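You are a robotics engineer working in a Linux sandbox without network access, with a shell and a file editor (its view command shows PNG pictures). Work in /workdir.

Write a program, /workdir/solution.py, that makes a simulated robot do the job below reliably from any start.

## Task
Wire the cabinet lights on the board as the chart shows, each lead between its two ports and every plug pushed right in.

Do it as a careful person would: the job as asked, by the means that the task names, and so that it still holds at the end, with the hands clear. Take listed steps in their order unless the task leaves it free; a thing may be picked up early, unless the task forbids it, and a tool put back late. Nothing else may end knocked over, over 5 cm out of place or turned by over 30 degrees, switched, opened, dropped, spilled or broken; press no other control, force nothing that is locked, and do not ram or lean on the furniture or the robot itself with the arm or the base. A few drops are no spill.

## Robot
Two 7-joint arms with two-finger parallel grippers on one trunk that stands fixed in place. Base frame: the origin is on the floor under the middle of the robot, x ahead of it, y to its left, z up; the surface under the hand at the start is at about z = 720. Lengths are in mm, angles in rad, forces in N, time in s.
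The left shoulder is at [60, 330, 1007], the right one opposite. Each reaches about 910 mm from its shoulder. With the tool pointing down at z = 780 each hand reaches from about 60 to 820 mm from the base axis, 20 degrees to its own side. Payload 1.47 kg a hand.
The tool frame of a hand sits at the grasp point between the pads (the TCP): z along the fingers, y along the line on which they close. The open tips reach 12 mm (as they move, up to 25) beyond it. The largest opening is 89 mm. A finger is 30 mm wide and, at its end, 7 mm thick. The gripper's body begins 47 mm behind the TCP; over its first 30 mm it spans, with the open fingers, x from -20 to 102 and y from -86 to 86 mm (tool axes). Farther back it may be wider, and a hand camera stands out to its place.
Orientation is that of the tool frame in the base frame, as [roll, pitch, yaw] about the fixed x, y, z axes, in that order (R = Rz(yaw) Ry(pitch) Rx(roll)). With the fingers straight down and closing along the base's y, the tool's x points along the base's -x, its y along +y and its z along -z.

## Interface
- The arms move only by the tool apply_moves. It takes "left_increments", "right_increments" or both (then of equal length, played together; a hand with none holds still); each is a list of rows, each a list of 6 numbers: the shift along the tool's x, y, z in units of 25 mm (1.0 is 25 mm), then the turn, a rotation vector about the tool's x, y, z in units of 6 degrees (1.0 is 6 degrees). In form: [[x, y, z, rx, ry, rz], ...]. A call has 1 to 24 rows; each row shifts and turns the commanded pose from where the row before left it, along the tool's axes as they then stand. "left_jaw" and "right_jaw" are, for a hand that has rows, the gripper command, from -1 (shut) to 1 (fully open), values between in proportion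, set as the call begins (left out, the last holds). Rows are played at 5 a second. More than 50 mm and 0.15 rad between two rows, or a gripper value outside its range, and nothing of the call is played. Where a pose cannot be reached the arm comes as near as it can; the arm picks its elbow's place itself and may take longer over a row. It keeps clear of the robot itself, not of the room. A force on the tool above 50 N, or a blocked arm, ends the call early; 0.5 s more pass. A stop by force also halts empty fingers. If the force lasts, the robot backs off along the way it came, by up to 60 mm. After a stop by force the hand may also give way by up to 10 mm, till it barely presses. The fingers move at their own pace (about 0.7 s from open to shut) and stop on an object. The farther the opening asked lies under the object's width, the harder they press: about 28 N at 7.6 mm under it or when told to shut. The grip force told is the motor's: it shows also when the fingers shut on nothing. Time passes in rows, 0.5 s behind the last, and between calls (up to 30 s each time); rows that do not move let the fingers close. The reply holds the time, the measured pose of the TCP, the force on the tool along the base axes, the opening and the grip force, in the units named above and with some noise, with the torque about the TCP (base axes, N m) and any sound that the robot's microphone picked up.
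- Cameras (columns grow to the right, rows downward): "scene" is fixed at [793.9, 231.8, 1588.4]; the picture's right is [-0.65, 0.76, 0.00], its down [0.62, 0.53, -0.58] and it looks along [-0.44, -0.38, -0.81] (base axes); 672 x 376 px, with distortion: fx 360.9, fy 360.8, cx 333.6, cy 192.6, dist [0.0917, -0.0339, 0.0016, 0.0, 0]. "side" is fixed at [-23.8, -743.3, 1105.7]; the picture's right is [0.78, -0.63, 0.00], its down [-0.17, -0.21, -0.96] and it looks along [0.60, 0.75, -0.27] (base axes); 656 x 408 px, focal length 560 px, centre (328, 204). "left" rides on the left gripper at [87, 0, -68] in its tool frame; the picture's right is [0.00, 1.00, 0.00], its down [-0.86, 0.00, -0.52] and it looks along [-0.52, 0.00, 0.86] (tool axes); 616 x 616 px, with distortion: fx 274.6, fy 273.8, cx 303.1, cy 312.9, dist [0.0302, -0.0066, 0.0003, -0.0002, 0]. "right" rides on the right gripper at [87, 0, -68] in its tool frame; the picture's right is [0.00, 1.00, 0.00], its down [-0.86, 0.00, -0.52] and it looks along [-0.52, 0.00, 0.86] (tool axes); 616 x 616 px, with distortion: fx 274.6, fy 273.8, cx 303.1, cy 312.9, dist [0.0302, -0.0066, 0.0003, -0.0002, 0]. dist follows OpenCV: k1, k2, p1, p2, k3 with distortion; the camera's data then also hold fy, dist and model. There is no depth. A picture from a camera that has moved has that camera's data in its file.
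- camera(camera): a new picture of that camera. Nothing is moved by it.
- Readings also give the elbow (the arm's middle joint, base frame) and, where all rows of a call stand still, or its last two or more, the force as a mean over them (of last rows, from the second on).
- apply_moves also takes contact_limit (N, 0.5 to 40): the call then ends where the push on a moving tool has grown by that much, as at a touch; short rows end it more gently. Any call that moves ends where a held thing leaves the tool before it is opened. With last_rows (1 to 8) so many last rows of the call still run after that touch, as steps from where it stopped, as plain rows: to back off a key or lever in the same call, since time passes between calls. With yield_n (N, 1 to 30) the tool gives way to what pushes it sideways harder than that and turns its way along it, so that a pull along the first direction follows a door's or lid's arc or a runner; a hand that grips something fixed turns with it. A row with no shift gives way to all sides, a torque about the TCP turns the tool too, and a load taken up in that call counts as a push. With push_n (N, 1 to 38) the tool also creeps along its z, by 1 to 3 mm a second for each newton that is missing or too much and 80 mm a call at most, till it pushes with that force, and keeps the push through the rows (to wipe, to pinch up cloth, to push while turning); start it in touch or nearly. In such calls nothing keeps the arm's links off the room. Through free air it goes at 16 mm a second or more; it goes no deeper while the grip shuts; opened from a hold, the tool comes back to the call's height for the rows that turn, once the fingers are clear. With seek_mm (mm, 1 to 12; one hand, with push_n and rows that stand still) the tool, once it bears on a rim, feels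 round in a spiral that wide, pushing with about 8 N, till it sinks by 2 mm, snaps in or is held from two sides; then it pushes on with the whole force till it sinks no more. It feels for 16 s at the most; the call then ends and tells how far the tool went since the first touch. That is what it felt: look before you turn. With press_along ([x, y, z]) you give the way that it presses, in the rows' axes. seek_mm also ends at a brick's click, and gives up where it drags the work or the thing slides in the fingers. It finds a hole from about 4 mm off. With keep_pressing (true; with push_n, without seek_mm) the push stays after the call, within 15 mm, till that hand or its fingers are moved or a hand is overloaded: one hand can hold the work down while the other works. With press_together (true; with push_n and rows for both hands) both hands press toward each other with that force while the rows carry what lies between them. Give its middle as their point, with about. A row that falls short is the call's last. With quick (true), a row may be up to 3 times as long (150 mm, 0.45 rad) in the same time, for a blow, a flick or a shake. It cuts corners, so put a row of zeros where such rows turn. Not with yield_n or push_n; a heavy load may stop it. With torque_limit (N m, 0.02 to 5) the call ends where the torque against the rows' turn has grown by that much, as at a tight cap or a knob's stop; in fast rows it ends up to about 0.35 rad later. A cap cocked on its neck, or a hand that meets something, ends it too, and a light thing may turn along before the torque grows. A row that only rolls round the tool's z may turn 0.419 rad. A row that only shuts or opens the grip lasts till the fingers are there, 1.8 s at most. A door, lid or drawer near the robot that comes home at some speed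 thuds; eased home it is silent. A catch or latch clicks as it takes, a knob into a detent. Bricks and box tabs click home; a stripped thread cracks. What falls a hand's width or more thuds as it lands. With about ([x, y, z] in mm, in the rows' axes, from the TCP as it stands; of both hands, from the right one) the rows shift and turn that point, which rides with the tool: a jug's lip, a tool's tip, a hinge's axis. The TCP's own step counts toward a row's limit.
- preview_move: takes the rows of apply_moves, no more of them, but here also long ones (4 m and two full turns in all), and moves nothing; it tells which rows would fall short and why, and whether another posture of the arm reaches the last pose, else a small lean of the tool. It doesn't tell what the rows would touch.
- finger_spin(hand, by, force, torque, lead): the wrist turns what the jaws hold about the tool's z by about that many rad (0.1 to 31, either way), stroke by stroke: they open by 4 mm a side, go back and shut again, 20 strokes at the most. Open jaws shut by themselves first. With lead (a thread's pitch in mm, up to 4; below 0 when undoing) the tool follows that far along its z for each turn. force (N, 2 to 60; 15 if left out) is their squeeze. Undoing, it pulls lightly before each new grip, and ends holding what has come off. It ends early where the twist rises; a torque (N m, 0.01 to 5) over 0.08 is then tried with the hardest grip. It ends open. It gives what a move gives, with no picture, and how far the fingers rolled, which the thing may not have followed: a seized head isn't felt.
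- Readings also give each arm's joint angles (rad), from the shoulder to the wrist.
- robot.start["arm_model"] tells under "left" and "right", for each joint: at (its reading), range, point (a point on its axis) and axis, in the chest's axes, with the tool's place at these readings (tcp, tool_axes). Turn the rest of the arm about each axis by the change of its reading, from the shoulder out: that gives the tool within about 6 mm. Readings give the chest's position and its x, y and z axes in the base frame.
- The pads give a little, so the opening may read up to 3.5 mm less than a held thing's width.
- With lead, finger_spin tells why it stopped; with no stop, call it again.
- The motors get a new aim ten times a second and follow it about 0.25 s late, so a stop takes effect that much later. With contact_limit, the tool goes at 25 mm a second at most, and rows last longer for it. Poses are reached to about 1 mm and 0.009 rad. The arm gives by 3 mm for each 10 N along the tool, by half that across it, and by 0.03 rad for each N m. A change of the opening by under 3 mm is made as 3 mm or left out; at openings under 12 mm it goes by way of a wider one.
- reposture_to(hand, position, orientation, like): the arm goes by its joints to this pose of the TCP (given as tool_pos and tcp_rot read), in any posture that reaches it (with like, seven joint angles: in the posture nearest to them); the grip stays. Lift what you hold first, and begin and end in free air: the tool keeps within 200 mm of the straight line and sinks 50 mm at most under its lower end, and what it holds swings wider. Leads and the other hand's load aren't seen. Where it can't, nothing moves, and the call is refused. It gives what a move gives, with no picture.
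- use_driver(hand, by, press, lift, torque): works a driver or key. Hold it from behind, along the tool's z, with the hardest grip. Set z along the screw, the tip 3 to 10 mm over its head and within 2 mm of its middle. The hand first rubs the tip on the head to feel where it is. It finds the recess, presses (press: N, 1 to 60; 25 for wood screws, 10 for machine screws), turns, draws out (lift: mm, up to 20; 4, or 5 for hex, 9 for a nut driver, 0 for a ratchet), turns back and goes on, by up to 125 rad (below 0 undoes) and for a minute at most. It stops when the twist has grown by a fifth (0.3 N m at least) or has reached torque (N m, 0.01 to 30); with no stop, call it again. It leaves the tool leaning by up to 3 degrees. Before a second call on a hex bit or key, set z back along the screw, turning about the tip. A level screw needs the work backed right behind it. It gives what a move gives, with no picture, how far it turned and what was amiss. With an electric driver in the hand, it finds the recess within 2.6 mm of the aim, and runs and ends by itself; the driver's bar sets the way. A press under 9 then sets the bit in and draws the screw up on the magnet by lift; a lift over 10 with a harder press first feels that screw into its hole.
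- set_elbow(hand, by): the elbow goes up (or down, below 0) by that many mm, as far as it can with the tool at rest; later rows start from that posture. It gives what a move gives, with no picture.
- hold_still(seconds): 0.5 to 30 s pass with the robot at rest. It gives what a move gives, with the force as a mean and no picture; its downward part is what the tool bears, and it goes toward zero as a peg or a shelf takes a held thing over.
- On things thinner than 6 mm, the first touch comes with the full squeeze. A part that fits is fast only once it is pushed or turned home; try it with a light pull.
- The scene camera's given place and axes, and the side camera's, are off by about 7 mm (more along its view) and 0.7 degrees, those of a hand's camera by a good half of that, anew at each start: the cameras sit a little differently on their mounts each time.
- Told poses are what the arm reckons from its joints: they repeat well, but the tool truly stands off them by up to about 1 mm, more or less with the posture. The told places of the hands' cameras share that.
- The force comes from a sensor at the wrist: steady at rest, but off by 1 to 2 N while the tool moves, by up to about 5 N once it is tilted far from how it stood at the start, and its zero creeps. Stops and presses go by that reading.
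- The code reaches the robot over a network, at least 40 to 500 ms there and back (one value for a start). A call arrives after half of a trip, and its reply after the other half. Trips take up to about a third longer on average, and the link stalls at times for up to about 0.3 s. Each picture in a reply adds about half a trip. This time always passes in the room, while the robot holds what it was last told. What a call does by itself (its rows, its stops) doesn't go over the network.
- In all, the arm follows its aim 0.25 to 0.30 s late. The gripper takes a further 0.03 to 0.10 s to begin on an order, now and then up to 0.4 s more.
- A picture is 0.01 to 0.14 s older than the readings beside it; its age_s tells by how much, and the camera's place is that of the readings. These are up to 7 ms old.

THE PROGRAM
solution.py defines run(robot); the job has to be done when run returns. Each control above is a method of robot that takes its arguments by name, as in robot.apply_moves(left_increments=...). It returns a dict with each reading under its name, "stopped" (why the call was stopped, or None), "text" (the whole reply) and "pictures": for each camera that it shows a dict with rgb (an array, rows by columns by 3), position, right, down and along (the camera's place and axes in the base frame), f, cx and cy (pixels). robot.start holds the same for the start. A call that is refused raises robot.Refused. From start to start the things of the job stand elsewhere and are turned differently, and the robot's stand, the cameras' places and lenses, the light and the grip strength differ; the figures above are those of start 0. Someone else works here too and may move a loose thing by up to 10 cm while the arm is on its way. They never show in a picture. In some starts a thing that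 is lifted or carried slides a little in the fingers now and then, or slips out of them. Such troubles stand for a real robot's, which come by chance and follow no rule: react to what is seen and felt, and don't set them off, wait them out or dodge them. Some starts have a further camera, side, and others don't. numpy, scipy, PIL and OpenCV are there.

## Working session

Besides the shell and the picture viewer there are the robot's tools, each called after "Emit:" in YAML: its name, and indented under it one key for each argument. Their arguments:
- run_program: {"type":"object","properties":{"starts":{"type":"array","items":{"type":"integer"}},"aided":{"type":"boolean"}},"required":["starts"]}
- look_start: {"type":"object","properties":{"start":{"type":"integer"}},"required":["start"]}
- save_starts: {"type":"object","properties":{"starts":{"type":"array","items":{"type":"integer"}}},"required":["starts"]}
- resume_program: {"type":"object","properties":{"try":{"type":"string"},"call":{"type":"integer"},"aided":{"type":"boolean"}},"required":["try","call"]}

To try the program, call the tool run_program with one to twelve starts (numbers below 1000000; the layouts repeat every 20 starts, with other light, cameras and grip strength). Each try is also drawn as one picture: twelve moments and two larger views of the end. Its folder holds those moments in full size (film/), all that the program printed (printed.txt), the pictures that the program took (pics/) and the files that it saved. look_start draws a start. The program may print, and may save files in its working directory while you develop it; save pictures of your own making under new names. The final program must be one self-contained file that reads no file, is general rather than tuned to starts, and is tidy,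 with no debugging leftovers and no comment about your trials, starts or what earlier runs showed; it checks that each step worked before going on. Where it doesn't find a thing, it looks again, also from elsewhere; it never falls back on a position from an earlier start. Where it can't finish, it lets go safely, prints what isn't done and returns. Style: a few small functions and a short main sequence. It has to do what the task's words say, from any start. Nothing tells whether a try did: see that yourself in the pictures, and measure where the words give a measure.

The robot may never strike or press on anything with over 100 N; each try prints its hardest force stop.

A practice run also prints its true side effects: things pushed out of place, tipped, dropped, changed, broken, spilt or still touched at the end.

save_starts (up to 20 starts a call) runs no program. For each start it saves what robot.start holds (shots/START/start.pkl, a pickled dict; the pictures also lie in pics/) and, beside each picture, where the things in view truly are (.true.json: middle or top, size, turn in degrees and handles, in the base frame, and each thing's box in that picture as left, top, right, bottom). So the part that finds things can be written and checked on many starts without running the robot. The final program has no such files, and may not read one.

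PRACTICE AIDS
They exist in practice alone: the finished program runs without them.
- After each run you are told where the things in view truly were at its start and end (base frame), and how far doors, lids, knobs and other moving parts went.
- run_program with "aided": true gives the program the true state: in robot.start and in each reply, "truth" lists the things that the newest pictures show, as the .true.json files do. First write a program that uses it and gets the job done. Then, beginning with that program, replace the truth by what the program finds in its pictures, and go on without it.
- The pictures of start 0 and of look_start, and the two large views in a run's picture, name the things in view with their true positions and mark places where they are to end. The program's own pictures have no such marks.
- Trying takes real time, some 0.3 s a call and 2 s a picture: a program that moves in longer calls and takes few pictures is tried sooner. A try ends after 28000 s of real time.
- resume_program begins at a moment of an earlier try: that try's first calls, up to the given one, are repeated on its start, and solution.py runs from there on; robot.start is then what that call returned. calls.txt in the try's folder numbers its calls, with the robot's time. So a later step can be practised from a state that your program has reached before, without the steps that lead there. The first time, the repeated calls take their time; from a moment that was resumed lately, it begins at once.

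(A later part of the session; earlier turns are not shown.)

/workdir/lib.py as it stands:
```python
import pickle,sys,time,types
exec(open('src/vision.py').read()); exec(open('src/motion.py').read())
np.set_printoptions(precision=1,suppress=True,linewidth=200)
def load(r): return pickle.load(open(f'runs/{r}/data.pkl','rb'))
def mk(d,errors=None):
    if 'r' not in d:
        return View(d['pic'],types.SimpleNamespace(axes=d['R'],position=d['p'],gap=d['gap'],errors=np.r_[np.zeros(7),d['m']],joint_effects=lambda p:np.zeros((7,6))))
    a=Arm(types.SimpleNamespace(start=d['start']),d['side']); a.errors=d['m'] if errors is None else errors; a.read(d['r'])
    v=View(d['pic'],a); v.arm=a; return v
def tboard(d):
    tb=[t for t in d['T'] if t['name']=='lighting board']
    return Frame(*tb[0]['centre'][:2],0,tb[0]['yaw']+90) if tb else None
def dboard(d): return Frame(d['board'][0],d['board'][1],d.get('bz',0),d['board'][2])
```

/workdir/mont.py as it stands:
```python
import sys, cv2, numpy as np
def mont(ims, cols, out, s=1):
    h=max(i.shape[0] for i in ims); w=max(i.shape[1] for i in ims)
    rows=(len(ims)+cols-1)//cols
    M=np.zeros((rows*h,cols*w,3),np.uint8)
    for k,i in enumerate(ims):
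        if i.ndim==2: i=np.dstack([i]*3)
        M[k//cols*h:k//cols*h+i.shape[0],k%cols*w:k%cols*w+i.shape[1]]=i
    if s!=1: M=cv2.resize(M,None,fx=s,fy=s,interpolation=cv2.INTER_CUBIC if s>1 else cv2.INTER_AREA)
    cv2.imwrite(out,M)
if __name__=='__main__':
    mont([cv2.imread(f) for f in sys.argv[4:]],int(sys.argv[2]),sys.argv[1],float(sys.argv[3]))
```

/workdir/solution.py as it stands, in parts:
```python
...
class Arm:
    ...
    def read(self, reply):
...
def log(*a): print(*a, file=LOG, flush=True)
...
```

Emit:
run_program:
  starts: [21,30,42,43,44,45]
  aided: true

```text
start 21: the program ran to its end; ended at 725 s after 567 calls; force stops 0; side effects: none; picture: runs/012_start21/film.png
truly, at the start (base frame, mm): red lead middle [604.0, 193.0, 735.0]; red plug middle [678.0, 223.0, 738.0], turned -93.0 degrees; red plug middle [674.0, 153.0, 738.0], turned -93.0 degrees; yellow lead middle [597.0, 83.0, 735.0]; yellow plug middle [672.0, 113.0, 738.0], turned -93.0 degrees; yellow plug middle [668.0, 43.0, 738.0], turned -93.0 degrees; blue lead middle [542.0, -305.0, 735.0]; blue plug middle [652.0, -236.0, 738.0], turned -93.0 degrees; blue plug middle [643.0, -386.0, 738.0], turned -93.0 degrees; green lead middle [567.0, -146.0, 735.0]; green plug middle [659.0, -107.0, 738.0], turned -93.0 degrees; green plug middle [654.0, -196.0, 738.0], turned -93.0 degrees; black lead middle [591.0, -27.0, 735.0]; black plug middle [665.0, 3.0, 738.0], turned -93.0 degrees; black plug middle [661.0, -67.0, 738.0], turned -93.0 degrees; lighting board middle [633.0, -80.0, 767.0], turned -93.0 degrees
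truly, at the end (base frame, mm): red lead middle [632.0, 112.0, 770.0]; red plug middle [705.0, 141.0, 777.0], turned -93.0 degrees; red plug middle [702.0, 76.0, 777.0], turned -93.0 degrees; yellow lead middle [626.0, -1.0, 769.0]; yellow plug middle [700.0, 26.0, 777.0], turned -94.0 degrees; yellow plug middle [696.0, -37.0, 777.0], turned -93.0 degrees; blue lead middle [607.0, -217.0, 764.0]; blue plug middle [694.0, -75.0, 777.0], turned -92.0 degrees; blue plug middle [677.0, -367.0, 777.0], turned -95.0 degrees; green lead middle [609.0, -200.0, 760.0]; green plug middle [690.0, -113.0, 777.0], turned -92.0 degrees; green plug middle [682.0, -295.0, 777.0], turned -94.0 degrees; black lead middle [617.0, -183.0, 764.0]; black plug middle [690.0, -151.0, 777.0], turned -94.0 degrees; black plug middle [685.0, -223.0, 777.0], turned -93.0 degrees; lighting board middle [632.0, -80.0, 767.0], turned -93.0 degrees
All leads are plugged in.

start 30: the program ran to its end; ended at 617 s after 563 calls; force stops 0; side effects: none; picture: runs/012_start30/film.png
truly, at the start (base frame, mm): red lead middle [407.0, 162.0, 735.0]; red plug middle [482.0, 193.0, 738.0], turned -94.0 degrees; red plug middle [477.0, 123.0, 738.0], turned -93.0 degrees; yellow lead middle [400.0, 53.0, 735.0]; yellow plug middle [475.0, 83.0, 738.0], turned -94.0 degrees; yellow plug middle [470.0, 13.0, 738.0], turned -93.0 degrees; blue lead middle [343.0, -335.0, 735.0]; blue plug middle [453.0, -267.0, 738.0], turned -94.0 degrees; blue plug middle [444.0, -416.0, 738.0], turned -94.0 degrees; green lead middle [369.0, -176.0, 735.0]; green plug middle [461.0, -137.0, 738.0], turned -94.0 degrees; green plug middle [456.0, -227.0, 738.0], turned -94.0 degrees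; black lead middle [394.0, -57.0, 735.0]; black plug middle [468.0, -27.0, 738.0], turned -94.0 degrees; black plug middle [464.0, -97.0, 738.0], turned -93.0 degrees; lighting board middle [436.0, -110.0, 767.0], turned -94.0 degrees
truly, at the end (base frame, mm): red lead middle [435.0, 82.0, 769.0]; red plug middle [509.0, 111.0, 777.0], turned -94.0 degrees; red plug middle [506.0, 46.0, 777.0], turned -93.0 degrees; yellow lead middle [429.0, -31.0, 769.0]; yellow plug middle [503.0, -4.0, 777.0], turned -94.0 degrees; yellow plug middle [499.0, -67.0, 777.0], turned -93.0 degrees; blue lead middle [409.0, -247.0, 765.0]; blue plug middle [497.0, -105.0, 777.0], turned -93.0 degrees; blue plug middle [478.0, -397.0, 777.0], turned -96.0 degrees; green lead middle [411.0, -229.0, 760.0]; green plug middle [494.0, -143.0, 777.0], turned -93.0 degrees; green plug middle [482.0, -325.0, 777.0], turned -95.0 degrees; black lead middle [419.0, -214.0, 764.0]; black plug middle [491.0, -181.0, 777.0], turned -94.0 degrees; black plug middle [488.0, -254.0, 777.0], turned -93.0 degrees; lighting board middle [435.0, -110.0, 767.0], turned -94.0 degrees
All leads are plugged in.

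start 42: the program ran to its end; ended at 810 s after 576 calls; force stops 0; side effects: none; picture: runs/012_start42/film.png
truly, at the start (base frame, mm): red lead middle [392.0, 357.0, 735.0]; red plug middle [464.0, 392.0, 738.0], turned -89.0 degrees; red plug middle [465.0, 322.0, 738.0], turned -89.0 degrees; yellow lead middle [394.0, 247.0, 735.0]; yellow plug middle [466.0, 282.0, 738.0], turned -89.0 degrees; yellow plug middle [467.0, 212.0, 738.0], turned -89.0 degrees; blue lead middle [366.0, -144.0, 735.0]; blue plug middle [471.0, -68.0, 738.0], turned -89.0 degrees; blue plug middle [473.0, -218.0, 738.0], turned -89.0 degrees; green lead middle [380.0, 16.0, 735.0]; green plug middle [469.0, 62.0, 738.0], turned -89.0 degrees; green plug middle [470.0, -28.0, 738.0], turned -89.0 degrees; black lead middle [396.0, 136.0, 735.0]; black plug middle [467.0, 172.0, 738.0], turned -89.0 degrees; black plug middle [468.0, 102.0, 738.0], turned -89.0 degrees; lighting board middle [441.0, 87.0, 767.0], turned -89.0 degrees
truly, at the end (base frame, mm): red lead middle [427.0, 279.0, 770.0]; red plug middle [498.0, 313.0, 777.0], turned -89.0 degrees; red plug middle [499.0, 248.0, 777.0], turned -89.0 degrees; yellow lead middle [429.0, 165.0, 769.0]; yellow plug middle [500.0, 198.0, 777.0], turned -90.0 degrees; yellow plug middle [501.0, 135.0, 777.0], turned -89.0 degrees; blue lead middle [426.0, -51.0, 760.0]; blue plug middle [501.0, 96.0, 777.0], turned -87.0 degrees; blue plug middle [505.0, -196.0, 777.0], turned -91.0 degrees; green lead middle [427.0, -34.0, 757.0]; green plug middle [502.0, 58.0, 777.0], turned -88.0 degrees; green plug middle [505.0, -124.0, 777.0], turned -90.0 degrees; black lead middle [431.0, -17.0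, 768.0]; black plug middle [503.0, 21.0, 777.0], turned -90.0 degrees; black plug middle [504.0, -52.0, 777.0], turned -89.0 degrees; lighting board middle [441.0, 87.0, 767.0], turned -89.0 degrees
All leads are plugged in.

start 43: the program ran to its end; ended at 704 s after 582 calls; force stops 0; side effects: none; picture: runs/012_start43/film.png
truly, at the start (base frame, mm): red lead middle [475.0, 216.0, 735.0]; red plug middle [546.0, 252.0, 738.0], turned -89.0 degrees; red plug middle [548.0, 182.0, 738.0], turned -89.0 degrees; yellow lead middle [477.0, 106.0, 735.0]; yellow plug middle [549.0, 142.0, 738.0], turned -89.0 degrees; yellow plug middle [550.0, 72.0, 738.0], turned -89.0 degrees; blue lead middle [452.0, -285.0, 735.0]; blue plug middle [556.0, -208.0, 738.0], turned -89.0 degrees; blue plug middle [559.0, -357.0, 738.0], turned -89.0 degrees; green lead middle [465.0, -124.0, 735.0]; green plug middle [553.0, -78.0, 738.0], turned -89.0 degrees; green plug middle [555.0, -167.0, 738.0], turned -89.0 degrees; black lead middle [479.0, -4.0, 735.0]; black plug middle [551.0, 32.0, 738.0], turned -89.0 degrees; black plug middle [552.0, -38.0, 738.0], turned -89.0 degrees; lighting board middle [525.0, -53.0, 767.0], turned -89.0 degrees
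truly, at the end (base frame, mm): red lead middle [510.0, 139.0, 770.0]; red plug middle [581.0, 173.0, 777.0], turned -88.0 degrees; red plug middle [583.0, 108.0, 777.0], turned -89.0 degrees; yellow lead middle [511.0, 25.0, 769.0]; yellow plug middle [584.0, 58.0, 777.0], turned -89.0 degrees; yellow plug middle [584.0, -5.0, 777.0], turned -88.0 degrees; blue lead middle [510.0, -191.0, 764.0]; blue plug middle [586.0, -44.0, 777.0], turned -87.0 degrees; blue plug middle [592.0, -335.0, 777.0], turned -91.0 degrees; green lead middle [511.0, -174.0, 760.0]; green plug middle [586.0, -82.0, 777.0], turned -87.0 degrees; green plug middle [590.0, -263.0, 777.0], turned -90.0 degrees; black lead middle [517.0, -157.0, 764.0]; black plug middle [587.0, -119.0, 777.0], turned -89.0 degrees; black plug middle [588.0, -192.0, 777.0], turned -89.0 degrees; lighting board middle [525.0, -53.0, 767.0], turned -89.0 degrees
All leads are plugged in.

start 44: the program ran to its end; ended at 736 s after 579 calls; force stops 0; side effects: none; picture: runs/012_start44/film.png
truly, at the start (base frame, mm): red lead middle [477.0, 230.0, 735.0]; red plug middle [550.0, 264.0, 738.0], turned -91.0 degrees; red plug middle [549.0, 194.0, 738.0], turned -90.0 degrees; yellow lead middle [476.0, 120.0, 735.0]; yellow plug middle [549.0, 154.0, 738.0], turned -91.0 degrees; yellow plug middle [548.0, 84.0, 738.0], turned -90.0 degrees; blue lead middle [440.0, -270.0, 735.0]; blue plug middle [546.0, -196.0, 738.0], turned -91.0 degrees; blue plug middle [545.0, -346.0, 738.0], turned -90.0 degrees; green lead middle [457.0, -110.0, 735.0]; green plug middle [547.0, -66.0, 738.0], turned -91.0 degrees; green plug middle [546.0, -156.0, 738.0], turned -90.0 degrees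; black lead middle [475.0, 10.0, 735.0]; black plug middle [548.0, 44.0, 738.0], turned -91.0 degrees; black plug middle [547.0, -26.0, 738.0], turned -90.0 degrees; lighting board middle [520.0, -41.0, 767.0], turned -90.0 degrees
truly, at the end (base frame, mm): red lead middle [510.0, 152.0, 769.0]; red plug middle [583.0, 184.0, 777.0], turned -91.0 degrees; red plug middle [582.0, 119.0, 777.0], turned -91.0 degrees; yellow lead middle [508.0, 38.0, 769.0]; yellow plug middle [580.0, 69.0, 777.0], turned -91.0 degrees; yellow plug middle [581.0, 6.0, 777.0], turned -90.0 degrees; blue lead middle [501.0, -178.0, 765.0]; blue plug middle [580.0, -32.0, 777.0], turned -89.0 degrees; blue plug middle [578.0, -324.0, 777.0], turned -93.0 degrees; green lead middle [502.0, -161.0, 760.0]; green plug middle [580.0, -70.0, 777.0], turned -90.0 degrees; green plug middle [578.0, -253.0, 777.0], turned -92.0 degrees; black lead middle [508.0, -145.0, 764.0]; black plug middle [579.0, -108.0, 776.0], turned -91.0 degrees; black plug middle [579.0, -181.0, 777.0], turned -91.0 degrees; lighting board middle [519.0, -41.0, 767.0], turned -91.0 degrees
All leads are plugged in.

start 45: the program ran to its end; ended at 601 s after 563 calls; force stops 0; side effects: none; picture: runs/012_start45/film.png
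truly, at the start (base frame, mm): red lead middle [406.0, 203.0, 735.0]; red plug middle [478.0, 237.0, 738.0], turned -90.0 degrees; red plug middle [478.0, 167.0, 738.0], turned -90.0 degrees; yellow lead middle [405.0, 93.0, 735.0]; yellow plug middle [478.0, 127.0, 738.0], turned -90.0 degrees; yellow plug middle [477.0, 57.0, 738.0], turned -90.0 degrees; blue lead middle [369.0, -297.0, 735.0]; blue plug middle [475.0, -223.0, 738.0], turned -90.0 degrees; blue plug middle [474.0, -372.0, 738.0], turned -90.0 degrees; green lead middle [386.0, -137.0, 735.0]; green plug middle [476.0, -93.0, 738.0], turned -90.0 degrees; green plug middle [475.0, -183.0, 738.0], turned -90.0 degrees; black lead middle [404.0, -17.0, 735.0]; black plug middle [477.0, 17.0, 738.0], turned -90.0 degrees; black plug middle [476.0, -53.0, 738.0], turned -90.0 degrees; lighting board middle [449.0, -67.0, 767.0], turned -90.0 degrees
truly, at the end (base frame, mm): red lead middle [439.0, 125.0, 769.0]; red plug middle [511.0, 157.0, 777.0], turned -91.0 degrees; red plug middle [511.0, 92.0, 777.0], turned -90.0 degrees; yellow lead middle [438.0, 11.0, 769.0]; yellow plug middle [510.0, 42.0, 777.0], turned -91.0 degrees; yellow plug middle [510.0, -21.0, 777.0], turned -90.0 degrees; blue lead middle [430.0, -205.0, 764.0]; blue plug middle [510.0, -59.0, 777.0], turned -89.0 degrees; blue plug middle [507.0, -351.0, 777.0], turned -92.0 degrees; green lead middle [431.0, -188.0, 760.0]; green plug middle [509.0, -97.0, 777.0], turned -89.0 degrees; green plug middle [508.0, -279.0, 777.0], turned -92.0 degrees; black lead middle [437.0, -172.0, 764.0]; black plug middle [508.0, -135.0, 776.0], turned -91.0 degrees; black plug middle [508.0, -208.0, 777.0], turned -90.0 degrees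; lighting board middle [448.0, -67.0, 767.0], turned -90.0 degrees
All leads are plugged in.
```

```bash
cd /workdir && cp solution.py sol_012_dev.py && cp -r src src_012 && cat > brief.py <<'EOF'
import sys,re,numpy as np
for R in sys.argv[1:]:
    L=open(R+'/log.txt').read().split('\n'); out=[]; F=None; P=[]; el=[]
    for l in L:
        if l.startswith('<< calibrate'): e=np.array(re.findall(r'-?\d+\.\d*',l),float).reshape(2,13); out.append(f'dq {abs(e[:,:6]).max(1)} cam {abs(e[:,7:10]).max(1)}')
        elif l.startswith('>> carry'): step=l[9:]
        elif l.startswith('>> push_home'): F=[]
        elif l.startswith('<< push_home'):
            if F: F=np.array(F); P.append(f"{-F[:,0].min():.0f}/{abs(F[:,1]).max():.0f}/{abs(F[:,2]).max():.0f}"+('' if 'True' in l else '!'))
            F=None
        elif l.startswith('!!') and not l.startswith('!! carry'): out.append(l[:120])
        elif l.startswith('#') and ' F [' in l:
            if F is not None: F.append([float(x) for x in re.search(r' F \[(.*?)\]',l).group(1).split()])
            m=re.search(r'\[ *(-?\d+) +(-?\d+) +(\d+)\]',l)
            if m:
                el.append([int(x) for x in m.groups()]); ex=l[m.end():].strip()
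                if ex and ex!='heard: snap' and not ex.startswith('the arm'): out.append('{'+l.split()[0]+' '+ex[:70]+'}')
        elif l.startswith('Traceback') or 'Error' in l: out.append(l)
    el=np.array(el); print(R[5:],*P,'| elbow',el[:,0].min(),abs(el[:,1]).max(),el[:,2].min(),'\n   ',*out)
EOF
python brief.py runs/012_*
```

```text
012_start21 8/2/4 13/2/6 10/2/2 19/4/4 13/3/3 16/5/4 19/4/4 10/3/3 13/4/5 9/4/6 | elbow 144 540 1047 
    dq [12.6  0.6] cam [6.9 2.9]
012_start30 15/2/7 11/2/5 12/2/5 10/3/3 14/2/5 20/3/4 16/4/6 16/4/6 19/4/6 9/2/4 | elbow -17 590 1128 
    dq [1.5 2.5] cam [7.  2.5]
012_start42 15/2/6 20/2/7 22/4/6 23/3/5 16/3/4 10/2/3 13/2/3 12/3/4 15/2/5 16/2/5 | elbow 14 595 1141 
    dq [1.  0.8] cam [6.6 5.5]
012_start43 18/1/9 16/3/6 16/2/6 18/4/5 14/4/5 20/4/6 18/4/6 12/2/4 13/2/5 18/2/5 | elbow 84 545 1112 
    dq [1.4 2.5] cam [7.9 1.8]
012_start44 10/2/3 22/2/7 8/2/4 11/3/4 16/6/5 21/6/8 19/5/6 19/4/7 13/4/6 21/4/8 | elbow 80 538 1124 
    dq [2.4 0.6] cam [5.9 3. ]
012_start45 15/2/6 16/2/5 8/2/5 13/3/4 16/4/5 20/3/5 10/2/4 10/2/5 12/2/5 21/2/8 | elbow 26 599 1132 
    dq [1.3 1.1] cam [5.1 3.2]
```

View /workdir/runs/012_start21/film.png

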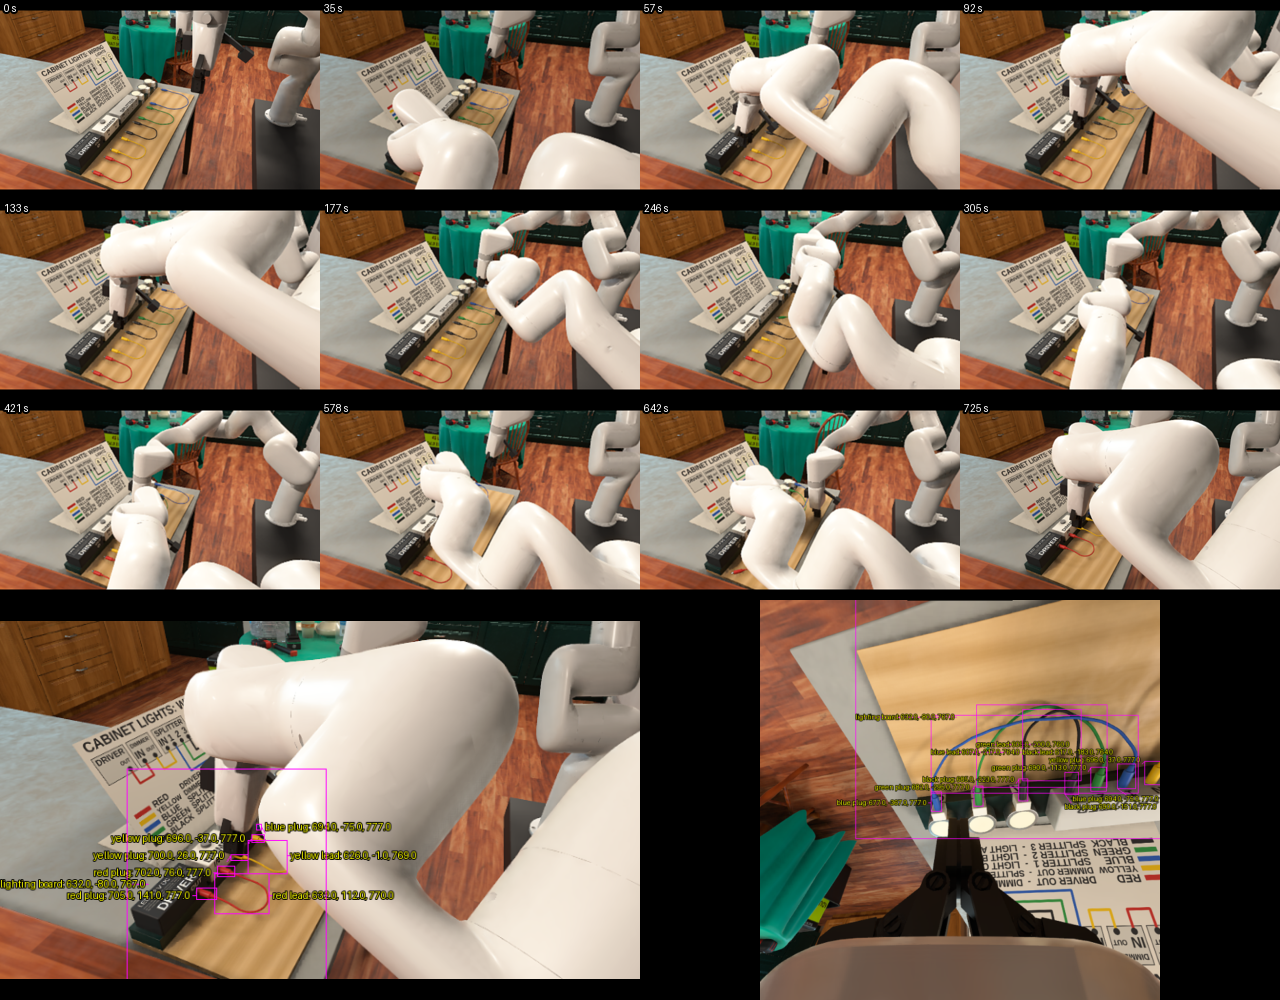

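```bash
cd /workdir && cat > t23.py <<'EOF'
from lib import *
from mont import mont
ims=[]
D=load('012_start44')
for i in (-2,-1): ims.append(cv2.resize(D[i]['pic']['rgb'][150:400,60:560,::-1],None,fx=1.8,fy=1.8,interpolation=cv2.INTER_CUBIC))
ims.append(cv2.resize(D[-3]['pic']['rgb'][200:450,60:560,::-1],None,fx=1.8,fy=1.8,interpolation=cv2.INTER_CUBIC))
ims.append(cv2.resize([d for d in D if d['tag']=='overview'][1]['pic']['rgb'][150:400,60:560,::-1],None,fx=1.8,fy=1.8,interpolation=cv2.INTER_CUBIC))
mont(ims,2,'v/a.png')
EOF
python t23.py
```

```text
(no output)
```

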